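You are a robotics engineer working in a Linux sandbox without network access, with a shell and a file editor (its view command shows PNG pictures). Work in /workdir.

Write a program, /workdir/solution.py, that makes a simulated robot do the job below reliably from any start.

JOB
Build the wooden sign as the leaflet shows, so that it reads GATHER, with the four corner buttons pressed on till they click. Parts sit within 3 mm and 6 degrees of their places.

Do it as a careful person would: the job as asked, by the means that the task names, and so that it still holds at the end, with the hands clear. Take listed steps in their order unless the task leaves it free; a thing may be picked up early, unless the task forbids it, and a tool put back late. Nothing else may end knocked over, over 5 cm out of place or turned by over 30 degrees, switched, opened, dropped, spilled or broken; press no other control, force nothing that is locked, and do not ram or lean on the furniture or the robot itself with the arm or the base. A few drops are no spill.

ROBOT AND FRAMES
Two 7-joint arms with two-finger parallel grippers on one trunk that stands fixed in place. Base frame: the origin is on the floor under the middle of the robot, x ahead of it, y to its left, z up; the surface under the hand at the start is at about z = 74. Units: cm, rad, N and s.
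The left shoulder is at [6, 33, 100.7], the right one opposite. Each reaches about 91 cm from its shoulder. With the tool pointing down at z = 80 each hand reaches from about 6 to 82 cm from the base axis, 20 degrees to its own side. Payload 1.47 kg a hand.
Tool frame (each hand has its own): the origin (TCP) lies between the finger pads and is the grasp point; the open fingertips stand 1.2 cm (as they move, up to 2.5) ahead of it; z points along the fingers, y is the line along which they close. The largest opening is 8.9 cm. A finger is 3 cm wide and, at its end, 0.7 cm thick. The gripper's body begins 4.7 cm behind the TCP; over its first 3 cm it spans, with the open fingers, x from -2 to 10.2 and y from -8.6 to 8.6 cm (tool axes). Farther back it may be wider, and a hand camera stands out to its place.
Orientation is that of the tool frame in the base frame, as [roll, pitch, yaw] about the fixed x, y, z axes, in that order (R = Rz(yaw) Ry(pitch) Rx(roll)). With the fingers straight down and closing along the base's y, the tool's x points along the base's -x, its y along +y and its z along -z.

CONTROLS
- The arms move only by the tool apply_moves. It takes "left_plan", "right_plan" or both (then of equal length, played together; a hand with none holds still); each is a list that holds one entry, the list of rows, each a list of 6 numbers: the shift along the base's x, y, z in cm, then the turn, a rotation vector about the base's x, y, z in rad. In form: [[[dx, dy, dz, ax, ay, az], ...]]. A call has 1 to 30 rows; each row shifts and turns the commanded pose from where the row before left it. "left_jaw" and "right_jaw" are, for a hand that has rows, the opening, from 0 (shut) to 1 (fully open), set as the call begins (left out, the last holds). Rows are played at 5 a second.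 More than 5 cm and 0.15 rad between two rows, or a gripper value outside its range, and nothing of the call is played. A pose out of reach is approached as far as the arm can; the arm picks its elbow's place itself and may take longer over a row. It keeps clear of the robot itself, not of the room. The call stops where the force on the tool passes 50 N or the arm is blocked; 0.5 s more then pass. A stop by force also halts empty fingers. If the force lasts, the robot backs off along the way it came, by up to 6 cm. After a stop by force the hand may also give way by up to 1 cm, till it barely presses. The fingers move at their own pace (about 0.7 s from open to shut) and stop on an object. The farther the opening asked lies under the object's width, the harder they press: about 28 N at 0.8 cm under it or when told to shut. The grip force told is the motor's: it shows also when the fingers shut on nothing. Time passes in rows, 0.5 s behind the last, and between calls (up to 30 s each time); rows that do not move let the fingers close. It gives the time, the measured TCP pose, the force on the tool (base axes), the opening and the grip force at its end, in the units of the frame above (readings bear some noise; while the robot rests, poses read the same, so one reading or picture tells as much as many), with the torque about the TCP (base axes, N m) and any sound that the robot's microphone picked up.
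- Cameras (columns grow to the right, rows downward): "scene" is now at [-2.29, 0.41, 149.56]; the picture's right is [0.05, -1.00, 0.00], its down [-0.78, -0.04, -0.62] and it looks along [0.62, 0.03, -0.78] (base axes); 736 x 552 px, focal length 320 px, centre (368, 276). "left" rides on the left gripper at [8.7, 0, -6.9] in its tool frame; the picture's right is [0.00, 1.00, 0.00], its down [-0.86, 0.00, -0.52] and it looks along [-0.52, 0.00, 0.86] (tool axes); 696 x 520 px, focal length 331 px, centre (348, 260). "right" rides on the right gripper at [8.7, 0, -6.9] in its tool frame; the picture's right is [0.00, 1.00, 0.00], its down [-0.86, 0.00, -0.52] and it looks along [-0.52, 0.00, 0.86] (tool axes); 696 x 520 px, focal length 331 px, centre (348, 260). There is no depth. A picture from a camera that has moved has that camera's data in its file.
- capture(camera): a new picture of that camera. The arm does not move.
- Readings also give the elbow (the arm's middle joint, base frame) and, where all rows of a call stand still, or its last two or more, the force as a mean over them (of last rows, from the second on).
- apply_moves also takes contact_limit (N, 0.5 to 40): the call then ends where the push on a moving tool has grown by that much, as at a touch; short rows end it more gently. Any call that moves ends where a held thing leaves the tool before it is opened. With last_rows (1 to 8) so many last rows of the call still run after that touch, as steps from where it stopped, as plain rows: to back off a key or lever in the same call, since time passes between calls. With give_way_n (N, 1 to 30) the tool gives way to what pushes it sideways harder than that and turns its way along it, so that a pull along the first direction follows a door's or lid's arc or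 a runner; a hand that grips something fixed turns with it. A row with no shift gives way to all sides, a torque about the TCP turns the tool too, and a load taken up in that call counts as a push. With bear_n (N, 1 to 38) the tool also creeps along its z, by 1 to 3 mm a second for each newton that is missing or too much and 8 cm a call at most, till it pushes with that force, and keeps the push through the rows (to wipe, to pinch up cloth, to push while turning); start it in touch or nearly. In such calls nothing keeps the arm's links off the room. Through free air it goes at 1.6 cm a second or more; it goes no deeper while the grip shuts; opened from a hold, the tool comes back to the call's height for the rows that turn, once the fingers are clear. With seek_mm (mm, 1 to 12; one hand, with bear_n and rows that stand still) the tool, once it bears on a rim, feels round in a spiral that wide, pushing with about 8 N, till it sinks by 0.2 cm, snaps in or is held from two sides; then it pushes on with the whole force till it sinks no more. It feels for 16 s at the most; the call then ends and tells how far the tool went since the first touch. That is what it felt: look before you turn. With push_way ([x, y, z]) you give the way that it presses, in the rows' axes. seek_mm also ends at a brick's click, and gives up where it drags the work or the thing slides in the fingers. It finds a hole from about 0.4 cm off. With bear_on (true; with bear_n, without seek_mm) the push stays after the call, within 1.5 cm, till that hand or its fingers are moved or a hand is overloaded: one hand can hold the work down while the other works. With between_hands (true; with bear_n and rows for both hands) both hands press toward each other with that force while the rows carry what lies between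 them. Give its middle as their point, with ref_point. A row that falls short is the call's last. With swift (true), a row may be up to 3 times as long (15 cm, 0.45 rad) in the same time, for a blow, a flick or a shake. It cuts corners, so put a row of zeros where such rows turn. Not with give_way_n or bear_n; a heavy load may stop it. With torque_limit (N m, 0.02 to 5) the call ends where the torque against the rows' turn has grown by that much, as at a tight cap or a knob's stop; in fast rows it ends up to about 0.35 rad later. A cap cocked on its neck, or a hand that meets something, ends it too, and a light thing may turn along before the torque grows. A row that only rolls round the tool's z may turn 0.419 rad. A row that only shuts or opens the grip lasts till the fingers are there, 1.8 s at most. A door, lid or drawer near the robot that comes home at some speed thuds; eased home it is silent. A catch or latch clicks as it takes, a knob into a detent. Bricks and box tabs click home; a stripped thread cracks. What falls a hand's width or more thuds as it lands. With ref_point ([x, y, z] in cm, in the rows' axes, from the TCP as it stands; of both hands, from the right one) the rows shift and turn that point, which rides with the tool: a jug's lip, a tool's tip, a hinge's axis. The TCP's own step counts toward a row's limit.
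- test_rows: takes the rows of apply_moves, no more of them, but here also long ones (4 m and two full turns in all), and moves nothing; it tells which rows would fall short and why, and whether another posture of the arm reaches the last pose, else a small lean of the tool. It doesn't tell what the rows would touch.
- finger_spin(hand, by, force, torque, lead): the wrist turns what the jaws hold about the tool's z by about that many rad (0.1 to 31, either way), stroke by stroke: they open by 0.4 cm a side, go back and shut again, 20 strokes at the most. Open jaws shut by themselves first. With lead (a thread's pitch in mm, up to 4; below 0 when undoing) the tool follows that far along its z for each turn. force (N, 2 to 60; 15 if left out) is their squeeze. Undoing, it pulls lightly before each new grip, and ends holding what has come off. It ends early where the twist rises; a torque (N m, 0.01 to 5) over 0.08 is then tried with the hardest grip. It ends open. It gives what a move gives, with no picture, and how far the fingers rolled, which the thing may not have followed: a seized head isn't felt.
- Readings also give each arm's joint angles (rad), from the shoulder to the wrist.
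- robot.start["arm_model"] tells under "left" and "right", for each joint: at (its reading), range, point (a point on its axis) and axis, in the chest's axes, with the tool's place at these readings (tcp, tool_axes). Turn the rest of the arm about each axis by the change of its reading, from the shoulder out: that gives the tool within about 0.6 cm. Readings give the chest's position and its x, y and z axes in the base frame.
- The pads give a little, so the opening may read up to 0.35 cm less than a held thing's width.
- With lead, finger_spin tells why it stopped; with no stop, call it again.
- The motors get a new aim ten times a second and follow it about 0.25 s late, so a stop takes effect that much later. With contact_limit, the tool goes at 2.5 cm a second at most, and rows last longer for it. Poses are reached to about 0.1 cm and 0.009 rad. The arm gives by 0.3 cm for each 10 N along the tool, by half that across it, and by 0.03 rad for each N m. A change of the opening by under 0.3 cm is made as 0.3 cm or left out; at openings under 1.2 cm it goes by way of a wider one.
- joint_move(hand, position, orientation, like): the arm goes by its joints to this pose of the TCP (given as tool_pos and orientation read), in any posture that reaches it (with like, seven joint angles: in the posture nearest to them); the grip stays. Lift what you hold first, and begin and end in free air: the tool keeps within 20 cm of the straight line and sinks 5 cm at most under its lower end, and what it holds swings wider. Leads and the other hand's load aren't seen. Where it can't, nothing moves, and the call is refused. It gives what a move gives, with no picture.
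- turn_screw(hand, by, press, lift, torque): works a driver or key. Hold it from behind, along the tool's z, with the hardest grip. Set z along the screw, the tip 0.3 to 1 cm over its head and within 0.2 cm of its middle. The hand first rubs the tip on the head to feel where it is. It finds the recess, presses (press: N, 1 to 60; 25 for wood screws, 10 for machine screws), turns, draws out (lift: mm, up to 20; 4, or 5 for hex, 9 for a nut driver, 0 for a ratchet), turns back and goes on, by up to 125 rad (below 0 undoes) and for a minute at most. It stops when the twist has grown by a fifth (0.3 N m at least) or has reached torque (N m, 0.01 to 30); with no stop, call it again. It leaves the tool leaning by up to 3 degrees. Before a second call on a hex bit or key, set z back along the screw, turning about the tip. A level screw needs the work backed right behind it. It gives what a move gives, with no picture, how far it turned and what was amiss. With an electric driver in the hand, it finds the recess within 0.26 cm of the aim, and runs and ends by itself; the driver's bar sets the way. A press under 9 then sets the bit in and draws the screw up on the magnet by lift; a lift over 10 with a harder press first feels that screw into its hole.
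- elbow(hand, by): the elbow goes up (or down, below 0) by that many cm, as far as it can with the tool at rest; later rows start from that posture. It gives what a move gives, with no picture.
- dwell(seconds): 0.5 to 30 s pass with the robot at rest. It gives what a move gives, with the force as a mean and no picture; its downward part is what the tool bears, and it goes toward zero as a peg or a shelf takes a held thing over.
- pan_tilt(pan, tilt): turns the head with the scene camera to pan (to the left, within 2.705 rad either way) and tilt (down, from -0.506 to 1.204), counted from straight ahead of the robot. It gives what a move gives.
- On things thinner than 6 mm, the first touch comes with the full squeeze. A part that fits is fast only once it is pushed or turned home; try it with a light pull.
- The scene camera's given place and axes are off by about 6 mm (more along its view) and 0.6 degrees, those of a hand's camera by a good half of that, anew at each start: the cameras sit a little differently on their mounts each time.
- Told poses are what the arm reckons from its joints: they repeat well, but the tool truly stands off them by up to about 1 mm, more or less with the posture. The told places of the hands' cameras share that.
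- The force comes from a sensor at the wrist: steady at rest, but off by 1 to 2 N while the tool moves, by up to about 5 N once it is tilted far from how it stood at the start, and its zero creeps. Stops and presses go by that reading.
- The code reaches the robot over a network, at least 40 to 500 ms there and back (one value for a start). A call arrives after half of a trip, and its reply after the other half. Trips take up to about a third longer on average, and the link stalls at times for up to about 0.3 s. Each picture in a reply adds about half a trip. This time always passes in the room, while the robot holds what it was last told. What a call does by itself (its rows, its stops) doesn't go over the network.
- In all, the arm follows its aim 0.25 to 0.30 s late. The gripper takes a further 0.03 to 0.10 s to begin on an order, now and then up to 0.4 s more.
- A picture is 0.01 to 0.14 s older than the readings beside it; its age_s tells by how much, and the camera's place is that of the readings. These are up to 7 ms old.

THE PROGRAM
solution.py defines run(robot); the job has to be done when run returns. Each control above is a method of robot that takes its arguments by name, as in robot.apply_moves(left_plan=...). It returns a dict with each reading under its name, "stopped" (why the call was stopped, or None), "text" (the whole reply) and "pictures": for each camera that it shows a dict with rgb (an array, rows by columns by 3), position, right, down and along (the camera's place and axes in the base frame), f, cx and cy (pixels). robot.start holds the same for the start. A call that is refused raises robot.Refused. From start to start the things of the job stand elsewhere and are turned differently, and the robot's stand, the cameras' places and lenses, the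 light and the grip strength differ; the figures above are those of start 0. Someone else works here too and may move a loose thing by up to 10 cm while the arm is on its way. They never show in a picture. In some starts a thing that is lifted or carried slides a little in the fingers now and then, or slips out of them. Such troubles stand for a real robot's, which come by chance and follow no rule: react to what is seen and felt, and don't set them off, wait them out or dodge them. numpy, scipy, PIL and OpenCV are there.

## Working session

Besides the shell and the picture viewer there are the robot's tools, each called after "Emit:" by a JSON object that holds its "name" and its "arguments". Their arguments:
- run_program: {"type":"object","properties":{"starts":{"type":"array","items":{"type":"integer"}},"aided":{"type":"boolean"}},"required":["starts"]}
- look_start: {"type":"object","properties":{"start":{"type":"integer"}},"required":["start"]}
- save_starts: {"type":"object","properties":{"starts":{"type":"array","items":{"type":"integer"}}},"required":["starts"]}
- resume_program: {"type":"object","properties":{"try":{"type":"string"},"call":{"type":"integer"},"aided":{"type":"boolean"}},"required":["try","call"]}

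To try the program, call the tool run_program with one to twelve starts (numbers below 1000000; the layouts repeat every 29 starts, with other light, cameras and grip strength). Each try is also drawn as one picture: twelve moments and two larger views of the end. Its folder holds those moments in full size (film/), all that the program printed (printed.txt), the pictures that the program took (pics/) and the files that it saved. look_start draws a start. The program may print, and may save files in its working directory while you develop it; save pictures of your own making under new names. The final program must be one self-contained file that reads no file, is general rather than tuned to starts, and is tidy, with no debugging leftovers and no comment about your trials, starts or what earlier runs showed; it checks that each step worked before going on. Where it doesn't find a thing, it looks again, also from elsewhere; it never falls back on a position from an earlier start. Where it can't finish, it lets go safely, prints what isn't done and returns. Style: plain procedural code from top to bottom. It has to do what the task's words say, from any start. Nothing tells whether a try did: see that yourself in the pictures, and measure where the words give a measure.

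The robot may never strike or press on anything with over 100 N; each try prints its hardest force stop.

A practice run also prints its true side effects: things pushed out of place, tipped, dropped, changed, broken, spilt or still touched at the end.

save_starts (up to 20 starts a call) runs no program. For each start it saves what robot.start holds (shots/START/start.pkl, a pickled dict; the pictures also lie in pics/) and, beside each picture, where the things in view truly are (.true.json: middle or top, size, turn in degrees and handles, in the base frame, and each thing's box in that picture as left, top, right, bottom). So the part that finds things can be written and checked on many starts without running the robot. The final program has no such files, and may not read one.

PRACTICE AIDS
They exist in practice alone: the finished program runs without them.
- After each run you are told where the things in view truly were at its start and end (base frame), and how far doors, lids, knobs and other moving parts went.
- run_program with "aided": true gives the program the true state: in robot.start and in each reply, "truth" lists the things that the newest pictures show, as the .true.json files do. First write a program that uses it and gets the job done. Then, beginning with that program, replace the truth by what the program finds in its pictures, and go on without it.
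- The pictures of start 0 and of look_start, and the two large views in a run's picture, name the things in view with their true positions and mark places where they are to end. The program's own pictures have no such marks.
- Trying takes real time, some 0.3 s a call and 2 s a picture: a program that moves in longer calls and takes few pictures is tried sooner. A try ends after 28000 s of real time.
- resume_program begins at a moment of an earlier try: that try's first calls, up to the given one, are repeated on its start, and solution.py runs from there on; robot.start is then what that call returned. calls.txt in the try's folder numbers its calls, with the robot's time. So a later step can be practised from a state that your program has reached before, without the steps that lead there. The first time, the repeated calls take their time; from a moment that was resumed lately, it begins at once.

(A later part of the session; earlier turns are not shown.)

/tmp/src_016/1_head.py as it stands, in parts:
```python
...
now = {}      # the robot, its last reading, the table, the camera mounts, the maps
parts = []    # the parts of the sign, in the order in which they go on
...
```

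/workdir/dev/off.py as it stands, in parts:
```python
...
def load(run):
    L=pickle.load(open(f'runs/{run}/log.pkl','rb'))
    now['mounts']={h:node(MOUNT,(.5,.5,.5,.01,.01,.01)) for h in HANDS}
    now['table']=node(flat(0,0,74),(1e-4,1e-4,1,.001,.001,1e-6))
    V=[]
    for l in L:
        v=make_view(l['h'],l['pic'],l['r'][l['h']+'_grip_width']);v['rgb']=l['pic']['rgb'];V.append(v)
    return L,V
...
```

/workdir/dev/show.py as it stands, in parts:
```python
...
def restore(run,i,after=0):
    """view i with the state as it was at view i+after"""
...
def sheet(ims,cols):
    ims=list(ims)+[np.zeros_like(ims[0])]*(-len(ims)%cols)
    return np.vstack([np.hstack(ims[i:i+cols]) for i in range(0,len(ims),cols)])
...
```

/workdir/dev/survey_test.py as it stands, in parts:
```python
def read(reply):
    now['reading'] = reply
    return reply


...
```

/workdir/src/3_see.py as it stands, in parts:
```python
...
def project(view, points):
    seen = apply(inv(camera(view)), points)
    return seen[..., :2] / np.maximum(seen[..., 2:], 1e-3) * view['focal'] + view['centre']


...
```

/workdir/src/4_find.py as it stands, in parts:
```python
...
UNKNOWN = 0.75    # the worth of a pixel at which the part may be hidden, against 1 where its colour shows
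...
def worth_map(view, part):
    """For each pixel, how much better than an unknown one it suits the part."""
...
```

```bash
cd /workdir; for s in 1 2 3 4; do echo == $s; grep -h "INJECT\|EXAMINED\|RIGHTING\|NUDGE\|SLIP\|SOUND.*thud\|TRAVEL SHORT\|PICK FAILED" runs/017_start$s/dbg.txt | cut -c1-215 | sed 's/  */ /g' | head -24; done
```

```text
== 1
 299 #134 INJECT white slat tumble
 370 #173 EXAMINED white slat lost v [42, 43, 44, 45] mid [60.649 33.914 74.416] up [ 0.001 -0.002 -1. ] agree 0.06 [([62.0, 33.9, 74.8], 0)]
 406 #183 EXAMINED white slat lost v [46, 47, 48, 49] mid [64.897 33.753 74.442] up [ 0.001 -0.003 -1. ] agree 0.03 [([62.0, 33.9, 74.8], 0)]
 442 #193 EXAMINED white slat lost v [50, 51, 52, 53] mid [59.531 33.989 75. ] up [ 0.011 0.225 -0.974] agree 0.05 [([62.0, 33.9, 74.8], 0)]
 478 #203 EXAMINED white slat lost v [54, 55, 56, 57] mid [60.626 33.905 74.424] up [ 0.002 -0.003 -1. ] agree 0.12 [([62.0, 33.9, 74.8], 0)]
 636 #287 INJECT teal slat sign
 712 #326 EXAMINED teal slat astray v [96, 97, 98, 99] mid [55.28 -1.1 76.069] up [ 0.342 -0.052 0.938] agree 0.93 [([55.2, -1.1, 76.1], 20)]
 712 #326 RIGHTING teal slat left at [56.002 -1.21 78.049] z [-0.342 0.052 -0.938] goal [63.996 12.001 76.583] z [ 0.002 -0. -1. ] tip 20 -> 0 cost 0.2
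 786 #351 EXAMINED teal slat loose v [100, 101, 102, 103] mid [63.993 11.964 74.472] up [-0.002 0. 1. ] agree 0.98 [([64.0, 12.0, 74.5], 0)]
 1051 #504 PICK FAILED long rail 3.23 [-0.147, 0.602, -0.215, 1.756, 0.168, 0.799, -0.307]
 1119 #539 EXAMINED long rail loose v [172, 173, 174, 175] mid [55.371 43.953 74.745] up [-0.002 0. 1. ] agree 0.77 [([55.4, 44.0, 74.8], 0)]
 1286 #628 INJECT short rail tumble
 1356 #667 EXAMINED short rail loose v [211, 212, 213, 214] mid [ 57.753 -48.307 74.787] up [-0.002 0. 1. ] agree 0.87 [([57.7, -48.3, 74.8], 0)]
 1475 #726 EXAMINED short rail loose v [227, 228, 229, 230] mid [ 63.046 -12.984 74.781] up [-0.002 0. 1. ] agree 0.91 [([63.0, -12.9, 74.8], 0)]
 1621 #803 SLIP ['button'] [56.02, -32.56, 83.18]
 1685 #838 EXAMINED button astray v [260, 261, 262, 263] mid [ 62.637 -32.377 74.96 ] up [-0.996 -0.021 0.091] agree 0.84 [([51.8, -38.6, 74.8], 0)]
 1685 #838 RIGHTING button right at [ 61.188 -32.408 77.196] z [ 0.818 0.017 -0.575] goal [ 65.196 -30.434 76.994] z [-0.263 -0.345 -0.901] tip 85 -> 4 cost 0.4
 1754 #863 EXAMINED button loose v [264, 265, 266, 267] mid [ 64.413 -31.633 74.791] up [-0.002 0. 1. ] agree 0.91 [([51.8, -38.6, 74.8], 0)]
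 2118 #1055 INJECT H sign
 2192 #1094 EXAMINED H lost v [327, 328, 329, 330] mid [51.635 -3.817 77.041] up [-0.17 0.909 0.382] agree 0.20 [([51.6, -3.8, 77.1], 12)]
 2225 #1104 EXAMINED H astray v [331, 332, 333, 334] mid [51.641 -3.817 77.084] up [0.08 0.183 0.98 ] agree 0.86 [([51.6, -3.8, 77.1], 12)]
 2225 #1104 RIGHTING H right at [50.55 -2.87 79.234] z [ 0.67 -0.424 -0.61 ] goal [ 64.352 -12.331 76.975] z [-0.202 0.756 -0.622] tip 11 -> 0 cost 0.9
 2256 #1111 TRAVEL SHORT right [ 64.352 -12.331 84.975] [-1.412 0.921 0.305] [ 0.003 -0.014 -0.222] [-2.955, -1.447, 2.295, 0.492, -1.405, -1.606, 1.262] None
 2257 #1112 TRAVEL SHORT right [ 64.352 -12.331 84.975] [-1.522 0.941 0.295] [ 0.004 -0.015 -0.215] [-2.958, -1.45, 2.297, 0.482, -1.407, -1.607, 1.262] None
== 2
 235 #111 INJECT white slat sign
 307 #150 EXAMINED white slat lost v [39, 40, 41, 42] mid [59.488 -0.958 76.372] up [-0.992 -0.109 -0.067] agree 0.05 [([60.4, -1.7, 76.2], 2)]
 344 #160 EXAMINED white slat lost v [43, 44, 45, 46] mid [60.248 -1.711 76.206] up [-0.616 -0.062 -0.786] agree 0.26 [([60.4, -1.7, 76.2], 2)]
 382 #170 EXAMINED white slat lost v [47, 48, 49, 50] mid [60.214 0.173 76.519] up [-0.918 -0.103 -0.383] agree 0.04 [([60.4, -1.7, 76.2], 2)]
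 416 #180 EXAMINED white slat lost v [51, 52, 53, 54] mid [60.386 -1.71 75.903] up [-0.358 -0.01 -0.934] agree 0.24 [([60.4, -1.7, 76.2], 2)]
 505 #218 EXAMINED white slat astray v [67, 68, 69, 70] mid [60.275 -1.708 75.861] up [-0.002 0.026 -1. ] agree 0.90 [([60.4, -1.7, 76.2], 2)]
 505 #218 RIGHTING white slat left at [59.741 3.129 78.1 ] z [-0.002 0.026 -1. ] goal [52.933 31.219 78.122] z [ 0.089 0.675 -0.732] tip 179 -> 137 cost 0.4
 583 #245 EXAMINED white slat lost v [71, 72, 73, 74] mid [56.631 32.625 74.48 ] up [-0.001 -0.001 -1. ] agree 0.09 [([57.9, 32.4, 74.8], 0)]
 650 #275 EXAMINED white slat lost v [83, 84, 85, 86] mid [59.241 32.304 74.484] up [-0.001 -0.003 -1. ] agree 0.06 [([57.9, 32.4, 74.8], 0)]
 685 #285 EXAMINED white slat lost v [87, 88, 89, 90] mid [56.67 32.619 74.496] up [ 0. -0.002 -1. ] agree 0.07 [([57.9, 32.4, 74.8], 0)]
 720 #295 EXAMINED white slat lost v [91, 92, 93, 94] mid [56.643 32.623 74.467] up [-0.002 -0.004 -1. ] agree 0.13 [([57.9, 32.4, 74.8], 0)]
 756 #305 EXAMINED white slat lost v [95, 96, 97, 98] mid [59.694 32.367 75.794] up [-0.06 -0.499 -0.864] agree 0.12 [([57.9, 32.4, 74.8], 0)]
 822 #337 PICK FAILED white slat 6.17 [0.058, 0.372, -0.056, 2.122, 0.042, 0.651, -0.143]
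 883 #372 EXAMINED white slat lost v [121, 122, 123, 124] mid [64.03 29.346 75.085] up [ 0.032 0.233 -0.972] agree 0.14 [([63.8, 29.3, 74.8], 0)]
 917 #382 EXAMINED white slat astray v [125, 126, 127, 128] mid [63.772 29.34 74.495] up [-0. -0.003 -1. ] agree 0.72 [([63.8, 29.3, 74.8], 0)]
 917 #382 RIGHTING white slat left at [56.457 30.348 76.607] z [-0. -0.003 -1. ] goal [54.492 29.465 78.122] z [ 0.089 -0.676 -0.731] tip 180 -> 137 cost 0.5
 992 #409 EXAMINED white slat lost v [129, 130, 131, 132] mid [62.242 28.325 75.099] up [ 0.027 -0.242 -0.97 ] agree 0.20 [([62.1, 28.3, 74.8], 0)]
 1059 #439 EXAMINED white slat lost v [141, 142, 143, 144] mid [60.794 28.199 74.488] up [ 0.001 -0.005 -1. ] agree 0.06 [([62.1, 28.3, 74.8], 0)]
 1093 #449 EXAMINED white slat lost v [145, 146, 147, 148] mid [62.369 28.336 75.068] up [ 0.026 -0.238 -0.971] agree 0.31 [([62.1, 28.3, 74.8], 0)]
 1126 #459 EXAMINED white slat lost v [149, 150, 151, 152] mid [61.438 28.277 74.473] up [ 0. -0.003 -1. ] agree 0.11 [([62.1, 28.3, 74.8], 0)]
 1160 #469 EXAMINED white slat lost v [153, 154, 155, 156] mid [67.546 28.974 74.461] up [ 0. -0.003 -1. ] agree 0.02 [([62.1, 28.3, 74.8], 0)]
 1374 #595 INJECT teal slat sign
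 1443 #634 EXAMINED teal slat astray v [209, 210, 211, 212] mid [53.623 -4.134 76.094] up [-0.293 0.003 0.956] agree 0.85 [([53.7, -4.1, 76.1], 17), ([64.0, -2.2, 75.4], 0)]
 1443 #634 RIGHTING teal slat left at [52.841 -3.64 78.418] z [ 0.318 -0.296 -0.901] goal [60.527 22.129 76.921] z [ 0.285 -0.077 -0.955] tip 17 -> 0 cost 0.1
== 3
 327 #168 PICK FAILED white slat 6.2 [-0.065, 0.653, -0.14, 1.67, 0.117, 0.827, -0.353]
 384 #203 EXAMINED white slat lost v [48, 49, 50, 51] mid [69.735 42.559 74.899] up [ 0.019 0.213 -0.977] agree 0.23 [([69.6, 42.5, 74.8], 0)]
 418 #213 EXAMINED white slat lost v [52, 53, 54, 55] mid [68.904 42.619 74.321] up [-0. -0.006 -1. ] agree 0.05 [([69.6, 42.5, 74.8], 0)]
 451 #223 EXAMINED white slat lost v [56, 57, 58, 59] mid [69.713 42.571 74.888] up [ 0.02 0.218 -0.976] agree 0.22 [([69.6, 42.5, 74.8], 0)]
 486 #233 EXAMINED white slat lost v [60, 61, 62, 63] mid [91.363 24.6 81.046] up [ 0.609 -0.167 0.775] agree 0.09 [([69.6, 42.5, 74.8], 0)]
 623 #312 INJECT teal slat sign
 688 #351 EXAMINED teal slat astray v [98, 99, 100, 101] mid [68.402 -4.655 75.41 ] up [ 0.125 -0.003 0.992] agree 0.95 [([68.4, -4.7, 75.6], 173)]
 688 #351 NO RIGHTING PLAN teal slat
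 688 #351 NUDGE teal slat [68.339 -4.653 -2.002] ('left', array([68.967, -5.071, 78.687]), array([ 0.02 , -0.362, -0.932]), array([-1.75 , 3.031, 0. ]))
 770 #388 EXAMINED teal slat astray v [110, 111, 112, 113] mid [66.611 -1.876 75.393] up [ 0.173 -0.003 0.985] agree 0.83 [([66.6, -1.9, 75.5], 170)]
 770 #388 NO RIGHTING PLAN teal slat
 770 #388 NUDGE teal slat [66.523 -1.874 -1.814] ('left', array([67.252, -2.314, 78.654]), array([-0.101, -0.383, -0.918]), array([0. , 3.5, 0. ]))
 852 #425 EXAMINED teal slat astray v [122, 123, 124, 125] mid [66.596 1.07 75.291] up [ 0.18 -0.001 0.984] agree 0.88 [([66.6, 1.0, 75.5], 170)]
 852 #425 RIGHTING teal slat left at [67.133 1.549 77.687] z [-0.229 -0.289 -0.929] goal [66.349 20.651 76.821] z [-0.21 0.21 -0.955] tip 10 -> 0 cost 1.2
 924 #451 EXAMINED teal slat loose v [126, 127, 128, 129] mid [66.071 21.008 74.368] up [ 0.001 -0.001 1. ] agree 0.92 [([66.1, 20.9, 74.5], 180)]
 956 #464 INJECT teal slat tumble
 1020 #503 EXAMINED teal slat loose v [140, 141, 142, 143] mid [61.929 60.022 74.399] up [ 0.001 -0.001 1. ] agree 0.77 [([62.0, 60.0, 74.5], 0)]
 1185 #595 INJECT long rail sign
 1248 #634 EXAMINED long rail astray v [180, 181, 182, 183] mid [64.637 -4.57 76.551] up [-0.004 -0. 1. ] agree 0.72 [([64.6, -4.6, 76.7], 0)]
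 1248 #634 RIGHTING long rail right at [64.63 -4.571 78.599] z [ 0.004 0. -1. ] goal [45.002 13.998 76.729] z [-0.001 0.001 -1. ] tip 0 -> 0 cost 0.1
 1314 #660 EXAMINED long rail loose v [184, 185, 186, 187] mid [44.883 13.929 74.681] up [ 0.001 -0.001 1. ] agree 0.68 [([44.9, 13.9, 74.8], 0)]
 1527 #793 TRAVEL SHORT right [49.02 19.29 84.17] [-0.07 0. -0.79] [ 0.654 -0.085 -0.005] [0.799, 1.328, 0.74, 0.356, -0.785, 1.724, -1.977] None
 1527 #793 INJECT short rail tumble
 1592 #832 EXAMINED short rail loose v [240, 241, 242, 243] mid [50.837 18.73 74.679] up [ 0.001 -0.001 1. ] agree 0.78 [([59.0, 10.7, 76.7], 0), ([50.9, 18.7, 74.8], 0)]
== 4
 374 #199 INJECT white slat sign
 436 #238 EXAMINED white slat astray v [51, 52, 53, 54] mid [48.839 4.463 75.362] up [0.001 0.001 1. ] agree 0.98 [([48.8, 4.5, 75.7], 0)]
 436 #238 RIGHTING white slat left at [48.842 4.465 77.472] z [-0.001 -0.001 -1. ] goal [63.999 11.001 76.567] z [ 0. -0. -1.] tip 0 -> 0 cost 0.1
 506 #263 EXAMINED white slat lost v [55, 56, 57, 58] mid [64.027 11.633 74.466] up [-0.005 -0. -1. ] agree 0.12 [([64.0, 11.0, 74.8], 0)]
 567 #293 EXAMINED white slat lost v [67, 68, 69, 70] mid [64.022 12.269 74.442] up [-0.005 0. -1. ] agree 0.07 [([64.0, 11.0, 74.8], 0)]
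 601 #303 EXAMINED white slat lost v [71, 72, 73, 74] mid [64.029 13.882 74.44 ] up [-0.002 0. -1. ] agree 0.01 [([64.0, 11.0, 74.8], 0)]
 634 #313 EXAMINED white slat lost v [75, 76, 77, 78] mid [64.04 11.635 74.455] up [-0.001 -0.001 -1. ] agree 0.11 [([64.0, 11.0, 74.8], 0)]
 668 #323 EXAMINED white slat astray v [79, 80, 81, 82] mid [64.044 10.976 74.46 ] up [-0.001 -0.002 -1. ] agree 0.93 [([64.0, 11.0, 74.8], 0)]
 668 #323 RIGHTING white slat left at [64.044 10.491 76.914] z [ 0. 0.293 -0.956] goal [63.971 15.594 78.378] z [ 0.337 0.631 -0.699] tip 180 -> 137 cost 0.2
 741 #349 EXAMINED white slat lost v [83, 84, 85, 86] mid [65.101 17.238 75.011] up [-0.174 -0.137 -0.975] agree 0.24 [([65.1, 17.2, 74.8], 0)]
 802 #379 EXAMINED white slat lost v [95, 96, 97, 98] mid [64.739 17.773 74.444] up [-0.001 -0.003 -1. ] agree 0.10 [([65.1, 17.2, 74.8], 0)]
 836 #389 EXAMINED white slat lost v [99, 100, 101, 102] mid [64.347 18.3 74.447] up [ 0.006 0.001 -1. ] agree 0.05 [([65.1, 17.2, 74.8], 0)]
 868 #399 EXAMINED white slat astray v [103, 104, 105, 106] mid [65.163 17.241 74.467] up [ 0.001 -0.002 -1. ] agree 0.92 [([65.1, 17.2, 74.8], 0)]
 868 #399 RIGHTING white slat left at [64.861 17.635 76.918] z [ 0.182 -0.236 -0.955] goal [63.592 17.973 78.377] z [ 0.631 0.337 -0.699] tip 180 -> 137 cost 0.2
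 939 #425 EXAMINED white slat lost v [107, 108, 109, 110] mid [64.291 20.289 74.455] up [-0.001 -0.003 -1. ] agree 0.06 [([65.3, 19.5, 74.8], 0)]
 1001 #455 EXAMINED white slat lost v [119, 120, 121, 122] mid [64.825 19.892 74.476] up [-0. -0.003 -1. ] agree 0.09 [([65.3, 19.5, 74.8], 0)]
 1034 #465 EXAMINED white slat lost v [123, 124, 125, 126] mid [65.432 19.473 75.036] up [ 0.139 0.178 -0.974] agree 0.25 [([65.3, 19.5, 74.8], 0)]
 1067 #475 EXAMINED white slat loose v [127, 128, 129, 130] mid [65.351 19.485 74.454] up [-0. 0. 1.] agree 0.88 [([65.3, 19.5, 74.8], 0)]
 1156 #528 INJECT teal slat sign
 1218 #567 EXAMINED teal slat astray v [155, 156, 157, 158] mid [55.052 0.069 75.884] up [ 0.3 -0.016 0.954] agree 0.85 [([55.0, 0.1, 75.9], 18)]
 1218 #567 RIGHTING teal slat left at [55.686 0.036 77.897] z [-0.3 0.016 -0.954] goal [63.999 11.001 76.567] z [ 0. -0. -1.] tip 17 -> 0 cost 0.0
 1282 #592 EXAMINED teal slat loose v [159, 160, 161, 162] mid [64.009 10.959 74.456] up [-0. 0. 1.] agree 0.81 [([64.0, 11.0, 74.5], 0)]
 1504 #738 INJECT long rail tumble
 1504 #739 SOUND heard: thud []
```

```bash
cd /workdir; f() { grep -h "INJECT\|EXAMINED\|RIGHTING\|NUDGE\|SLIP\|SOUND.*thud\|TRAVEL SHORT\|PICK FAILED" runs/017_start$1/dbg.txt | sed 's/  */ /g' | sed -E 's/(\.[0-9])[0-9]+/\1/g' | cut -c1-150; }; echo == 1; f 1 | tail -n +25 | head -8; echo == 2; f 2 | tail -n +25 | head -14; echo == 3; f 3 | tail -n +25; echo == 5; f 5 | head -42; echo == 6; f 6
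```

```text
== 1
 2258 #1113 TRAVEL SHORT right [ 64.3 -12.3 84.9] [-1.5 0.9 0.2] [ 0.0 -0.0 -0.2] [-2.9, -1.4, 2.2, 0.4, -1.4, -1.6, 1.2] None
 2302 #1130 EXAMINED H loose v [335, 336, 337, 338] mid [ 62.8 -11.9 74.7 ] up [-0.0 0. 1. ] agree 0.8 [([62.8, -11.9, 74.8], 0)]
 2452 #1206 INJECT R tumble
 2522 #1245 EXAMINED R loose v [366, 367, 368, 369] mid [ 50.8 -39.3 74.7] up [-0.0 0. 1. ] agree 0.9 [([50.8, -39.3, 74.8], 0)]
== 2
 1512 #659 EXAMINED teal slat loose v [213, 214, 215, 216] mid [60.9 22.0 74.4] up [0. 0.0 1. ] agree 0.9 [([60.9, 22.0, 74.5], 0)]
 1691 #766 INJECT long rail tumble
 1757 #805 EXAMINED long rail loose v [263, 264, 265, 266] mid [ 59.2 -42.8 74.8] up [0. 0.0 1. ] agree 0.8 [([59.3, -42.9, 74.8], 0)]
 1853 #861 INJECT short rail sign
 1919 #900 EXAMINED short rail astray v [293, 294, 295, 296] mid [61.0 10.2 77.6] up [-0.1 0.0 0.9] agree 0.8 [([61.0, 10.2, 77.7], 10)]
 1919 #900 RIGHTING short rail left at [59.5 10.0 79.4] z [ 0.1 -0.0 -0.9] goal [60.8 20.3 76.8] z [-0. -0.0 -1. ] tip 10 -> 0 cost 0.2
 1984 #925 EXAMINED short rail lost v [297, 298, 299, 300] mid [62.0 20.2 75.2] up [-0.2 -0.7 -0.5] agree 0.2 [([61.9, 20.0, 74.8], 0)]
 2043 #955 EXAMINED short rail lost v [309, 310, 311, 312] mid [61.9 20.0 75.5] up [-0.2 -0.7 0.6] agree 0.2 [([61.9, 20.0, 74.8], 0)]
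 2072 #965 EXAMINED short rail lost v [313, 314, 315, 316] mid [62.0 20.2 75.2] up [-0.2 -0.7 -0.5] agree 0.1 [([61.9, 20.0, 74.8], 0)]
 2100 #975 EXAMINED short rail lost v [317, 318, 319, 320] mid [61.8 19.8 75.2] up [ 0.2 0.7 -0.5] agree 0.1 [([61.9, 20.0, 74.8], 0)]
 2129 #985 EXAMINED short rail loose v [321, 322, 323, 324] mid [61.9 20.0 74.7] up [0. 0.0 1. ] agree 0.8 [([61.9, 20.0, 74.8], 0)]
 2268 #1059 INJECT button tumble
 2268 #1060 SOUND heard: thud []
 2269 #1061 SOUND heard: thud []
== 3
 2049 #1106 INJECT H sign
 2112 #1145 EXAMINED H astray v [328, 329, 330, 331] mid [59.6 -7.6 77.0] up [0.0 0.1 0.9] agree 0.7 [([59.7, -7.7, 77.2], 12)]
 2112 #1145 RIGHTING H left at [59.8 -7.2 78.8] z [-0.0 -0.1 -0.9] goal [46.0 -5.0 76.5] z [-0.0 0.0 -1. ] tip 12 -> 0 cost 0.1
 2183 #1170 EXAMINED H loose v [332, 333, 334, 335] mid [45.7 -4.9 74.6] up [ 0.0 -0.0 1. ] agree 0.8 [([45.8, -5.1, 74.8], 0)]
== 5
 288 #150 INJECT teal slat tumble
 355 #189 EXAMINED teal slat loose v [51, 52, 53, 54] mid [62.0 48.5 74.4] up [0. 0. 1.] agree 0.7 [([62.1, 48.5, 74.5], 0)]
 579 #331 PICK FAILED long rail 3.1 [-0.0, 0.4, -0.1, 1.9, 0.0, 0.7, -0.1]
 637 #366 EXAMINED long rail lost v [117, 118, 119, 120] mid [55.5 36.4 75.1] up [-0. 0.8 0.5] agree 0.2 [([55.6, 36.2, 74.8], 0)]
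 668 #376 EXAMINED long rail lost v [121, 122, 123, 124] mid [55.5 36.4 75.1] up [ 0. -0.8 -0.5] agree 0.2 [([55.6, 36.2, 74.8], 0)]
 698 #386 EXAMINED long rail lost v [125, 126, 127, 128] mid [55.6 36.4 75.1] up [ 0.0 -0.8 -0.5 ] agree 0.2 [([55.6, 36.2, 74.8], 0)]
 729 #396 EXAMINED long rail loose v [129, 130, 131, 132] mid [55.6 36.2 74.7] up [0. 0. 1.] agree 0.7 [([55.6, 36.2, 74.8], 0)]
 962 #536 INJECT button tumble
 1025 #575 EXAMINED button astray v [187, 188, 189, 190] mid [51.6 20.3 74.6] up [ 0.0 -0.0 -1. ] agree 0.9 []
 1025 #575 RIGHTING button left at [50.0 20.8 76.7] z [ 0.8 -0.2 -0.4 ] goal [53.0 20.8 76.9] z [-0.5 -0.2 -0.8] tip 179 -> 85 cost 0.4
 1096 #600 EXAMINED button astray v [191, 192, 193, 194] mid [49.6 19.6 74.7] up [ 0.0 -0.0 -1. ] agree 0.9 []
 1096 #600 RIGHTING button left at [49.1 20.6 77.1] z [ 0.2 -0.5 -0.8] goal [46.4 20.0 76.5] z [ 0.8 -0. -0.4] tip 178 -> 85 cost 0.2
 1169 #625 EXAMINED button astray v [195, 196, 197, 198] mid [48.5 19.7 74.8] up [1. 0.0 0.0] agree 0.8 []
 1169 #625 RIGHTING button left at [49.6 19.7 77.3 ] z [-0.5 -0.0 -0.8] goal [45.6 20.3 76.7] z [ 0.7 -0.1 -0.6] tip 90 -> 4 cost 0.7
 1240 #650 EXAMINED button loose v [199, 200, 201, 202] mid [47.4 20.3 74.7] up [0. 0. 1.] agree 0.9 []
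 1473 #795 INJECT G sign
 1540 #834 EXAMINED G astray v [252, 253, 254, 255] mid [54.0 11.2 77.9] up [ 0.0 -0.6 0.7] agree 0.8 [([54.1, 11.2, 78.0], 42)]
 1540 #834 RIGHTING G left at [54.0 9.9 79.2 ] z [-0.0 0.6 -0.7] goal [55. 20.0 76.5] z [-0. -0. -1.] tip 42 -> 0 cost 0.2
 1610 #860 EXAMINED G loose v [256, 257, 258, 259] mid [55.0 19.9 74.7] up [0. 0. 1.] agree 0.9 [([55.0, 19.9, 74.8], 0)]
 1798 #965 INJECT H tumble
 1862 #1004 EXAMINED H loose v [294, 295, 296, 297] mid [ 53.9 -48.9 74.7] up [0. 0. 1.] agree 0.8 [([53.9, -48.9, 74.8], 180)]
 2042 #1102 EXAMINED H loose v [327, 328, 329, 330] mid [ 54.9 -23.9 74.7 ] up [0. 0. 1.] agree 0.8 []
 2229 #1204 EXAMINED H loose v [362, 363, 364, 365] mid [ 54.9 -24.0 74.7 ] up [0. 0. 1.] agree 0.8 []
 2411 #1302 EXAMINED H loose v [395, 396, 397, 398] mid [ 53.9 -24.0 74.7 ] up [0. 0. 1.] agree 0.8 [([54.0, -24.0, 74.8], 180)]
 2593 #1400 EXAMINED H loose v [428, 429, 430, 431] mid [ 54.9 -23.9 74.7 ] up [0. 0. 1.] agree 0.8 [([55.0, -23.9, 74.8], 180)]
 2788 #1510 EXAMINED H loose v [467, 468, 469, 470] mid [ 53.9 -24.0 74.7 ] up [0. 0. 1.] agree 0.8 [([54.0, -24.0, 74.8], 180)]
 2980 #1620 EXAMINED H loose v [506, 507, 508, 509] mid [ 57.9 -23.9 74.7 ] up [0. 0. 1.] agree 0.8 [([58.0, -23.9, 74.8], 180)]
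 3168 #1723 EXAMINED H loose v [541, 542, 543, 544] mid [ 54.9 -24.0 74.7 ] up [0. 0. 1.] agree 0.8 []
 3351 #1823 EXAMINED H loose v [575, 576, 577, 578] mid [ 56.9 -23.9 74.7 ] up [0. 0. 1.] agree 0.8 [([57.0, -23.9, 74.8], 180)]
 3534 #1923 EXAMINED H loose v [609, 610, 611, 612] mid [ 53.9 -24.0 74.7 ] up [0. 0. 1.] agree 0.8 [([54.0, -24.0, 74.8], 180)]
 3727 #2030 EXAMINED H loose v [647, 648, 649, 650] mid [ 57.9 -25.0 74.7 ] up [0. 0. 1.] agree 0.8 []
 3919 #2138 EXAMINED H loose v [685, 686, 687, 688] mid [ 57.9 -24.1 74.7 ] up [0. 0. 1.] agree 0.8 [([58.0, -24.1, 74.8], 180)]
== 6
 902 #452 INJECT button tumble
 977 #491 EXAMINED button loose v [138, 139, 140, 141] mid [ 61.9 -27.0 74.8] up [-0.0 0.0 1. ] agree 0.8 [([70.7, -38.2, 74.8], 0)]
 1546 #778 INJECT R tumble
 1620 #817 EXAMINED R astray v [223, 224, 225, 226] mid [ 53.6 -34.1 74.7] up [-0.0 0.0 -1. ] agree 0.8 [([53.6, -34.2, 74.8], 180)]
 1620 #817 RIGHTING R right at [ 53.0 -34.8 77.0 ] z [ 0.3 0.4 -0.8] goal [ 52.3 -31.7 76.9] z [ 0.2 -0.8 -0.4] tip 180 -> 85 cost 0.4
 1695 #842 EXAMINED R astray v [227, 228, 229, 230] mid [ 53.2 -33.9 75.9] up [ 0.3 -0.9 -0.0] agree 0.8 [([53.2, -34.0, 75.9], 90)]
 1695 #842 RIGHTING R right at [ 53.6 -34.7 77.3] z [-0.2 0.5 -0.8] goal [ 52.3 -34.1 76.6] z [ 0.3 0.6 -0.6] tip 90 -> 4 cost 0.5
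 1771 #867 EXAMINED R loose v [231, 232, 233, 234] mid [ 53.1 -32.7 74.8] up [-0.0 0.0 1. ] agree 0.8 [([53.1, -32.8, 74.8], 0)]
```

```bash
cd /workdir; cat > dev/ex.py <<'E'
__name__='x'; exec(open('dev/show.py').read())
import copy
def exams(run):
    return pickle.load(open(f'runs/{run}/exams.pkl','rb'))
def setup(run,e):
    ex,now['off limits'],now['top']=exams(run)
    V=[restore(run,i) for i in e['ids']]
    return V,parts[e['part']]
def exam_at(run,i): return [e for e in exams(run)[0] if i in e['ids']][0]
E
cat > /tmp/a.py <<'E'
exec(open('dev/ex.py').read())
ims=[]
for run,i in (('017_start5',294),('017_start1',42),('017_start2',297),('017_start1',327)):
    e=exam_at(run,i);V,p=setup(run,e)
    for v in V[:2]:
        w=worth_map(v,p)+UNKNOWN
        c=project(v,np.array([[*e['place'],75.5]]))[0]
        s=130 if p['kind']=='H' else 260
        x0=int(np.clip(c[0]-s/2,0,696-s));y0=int(np.clip(c[1]-s/2,0,520-s))
        ims+=[cv2.resize(v['rgb'][y0:y0+s,x0:x0+s,::-1],(330,330),interpolation=cv2.INTER_CUBIC),cv2.resize(cv2.cvtColor(np.uint8(w[y0:y0+s,x0:x0+s]*255),8),(330,330))]
cv2.imwrite('/tmp/o.png',sheet(ims,4))
E
python /tmp/a.py
```

```text
(no output)
```

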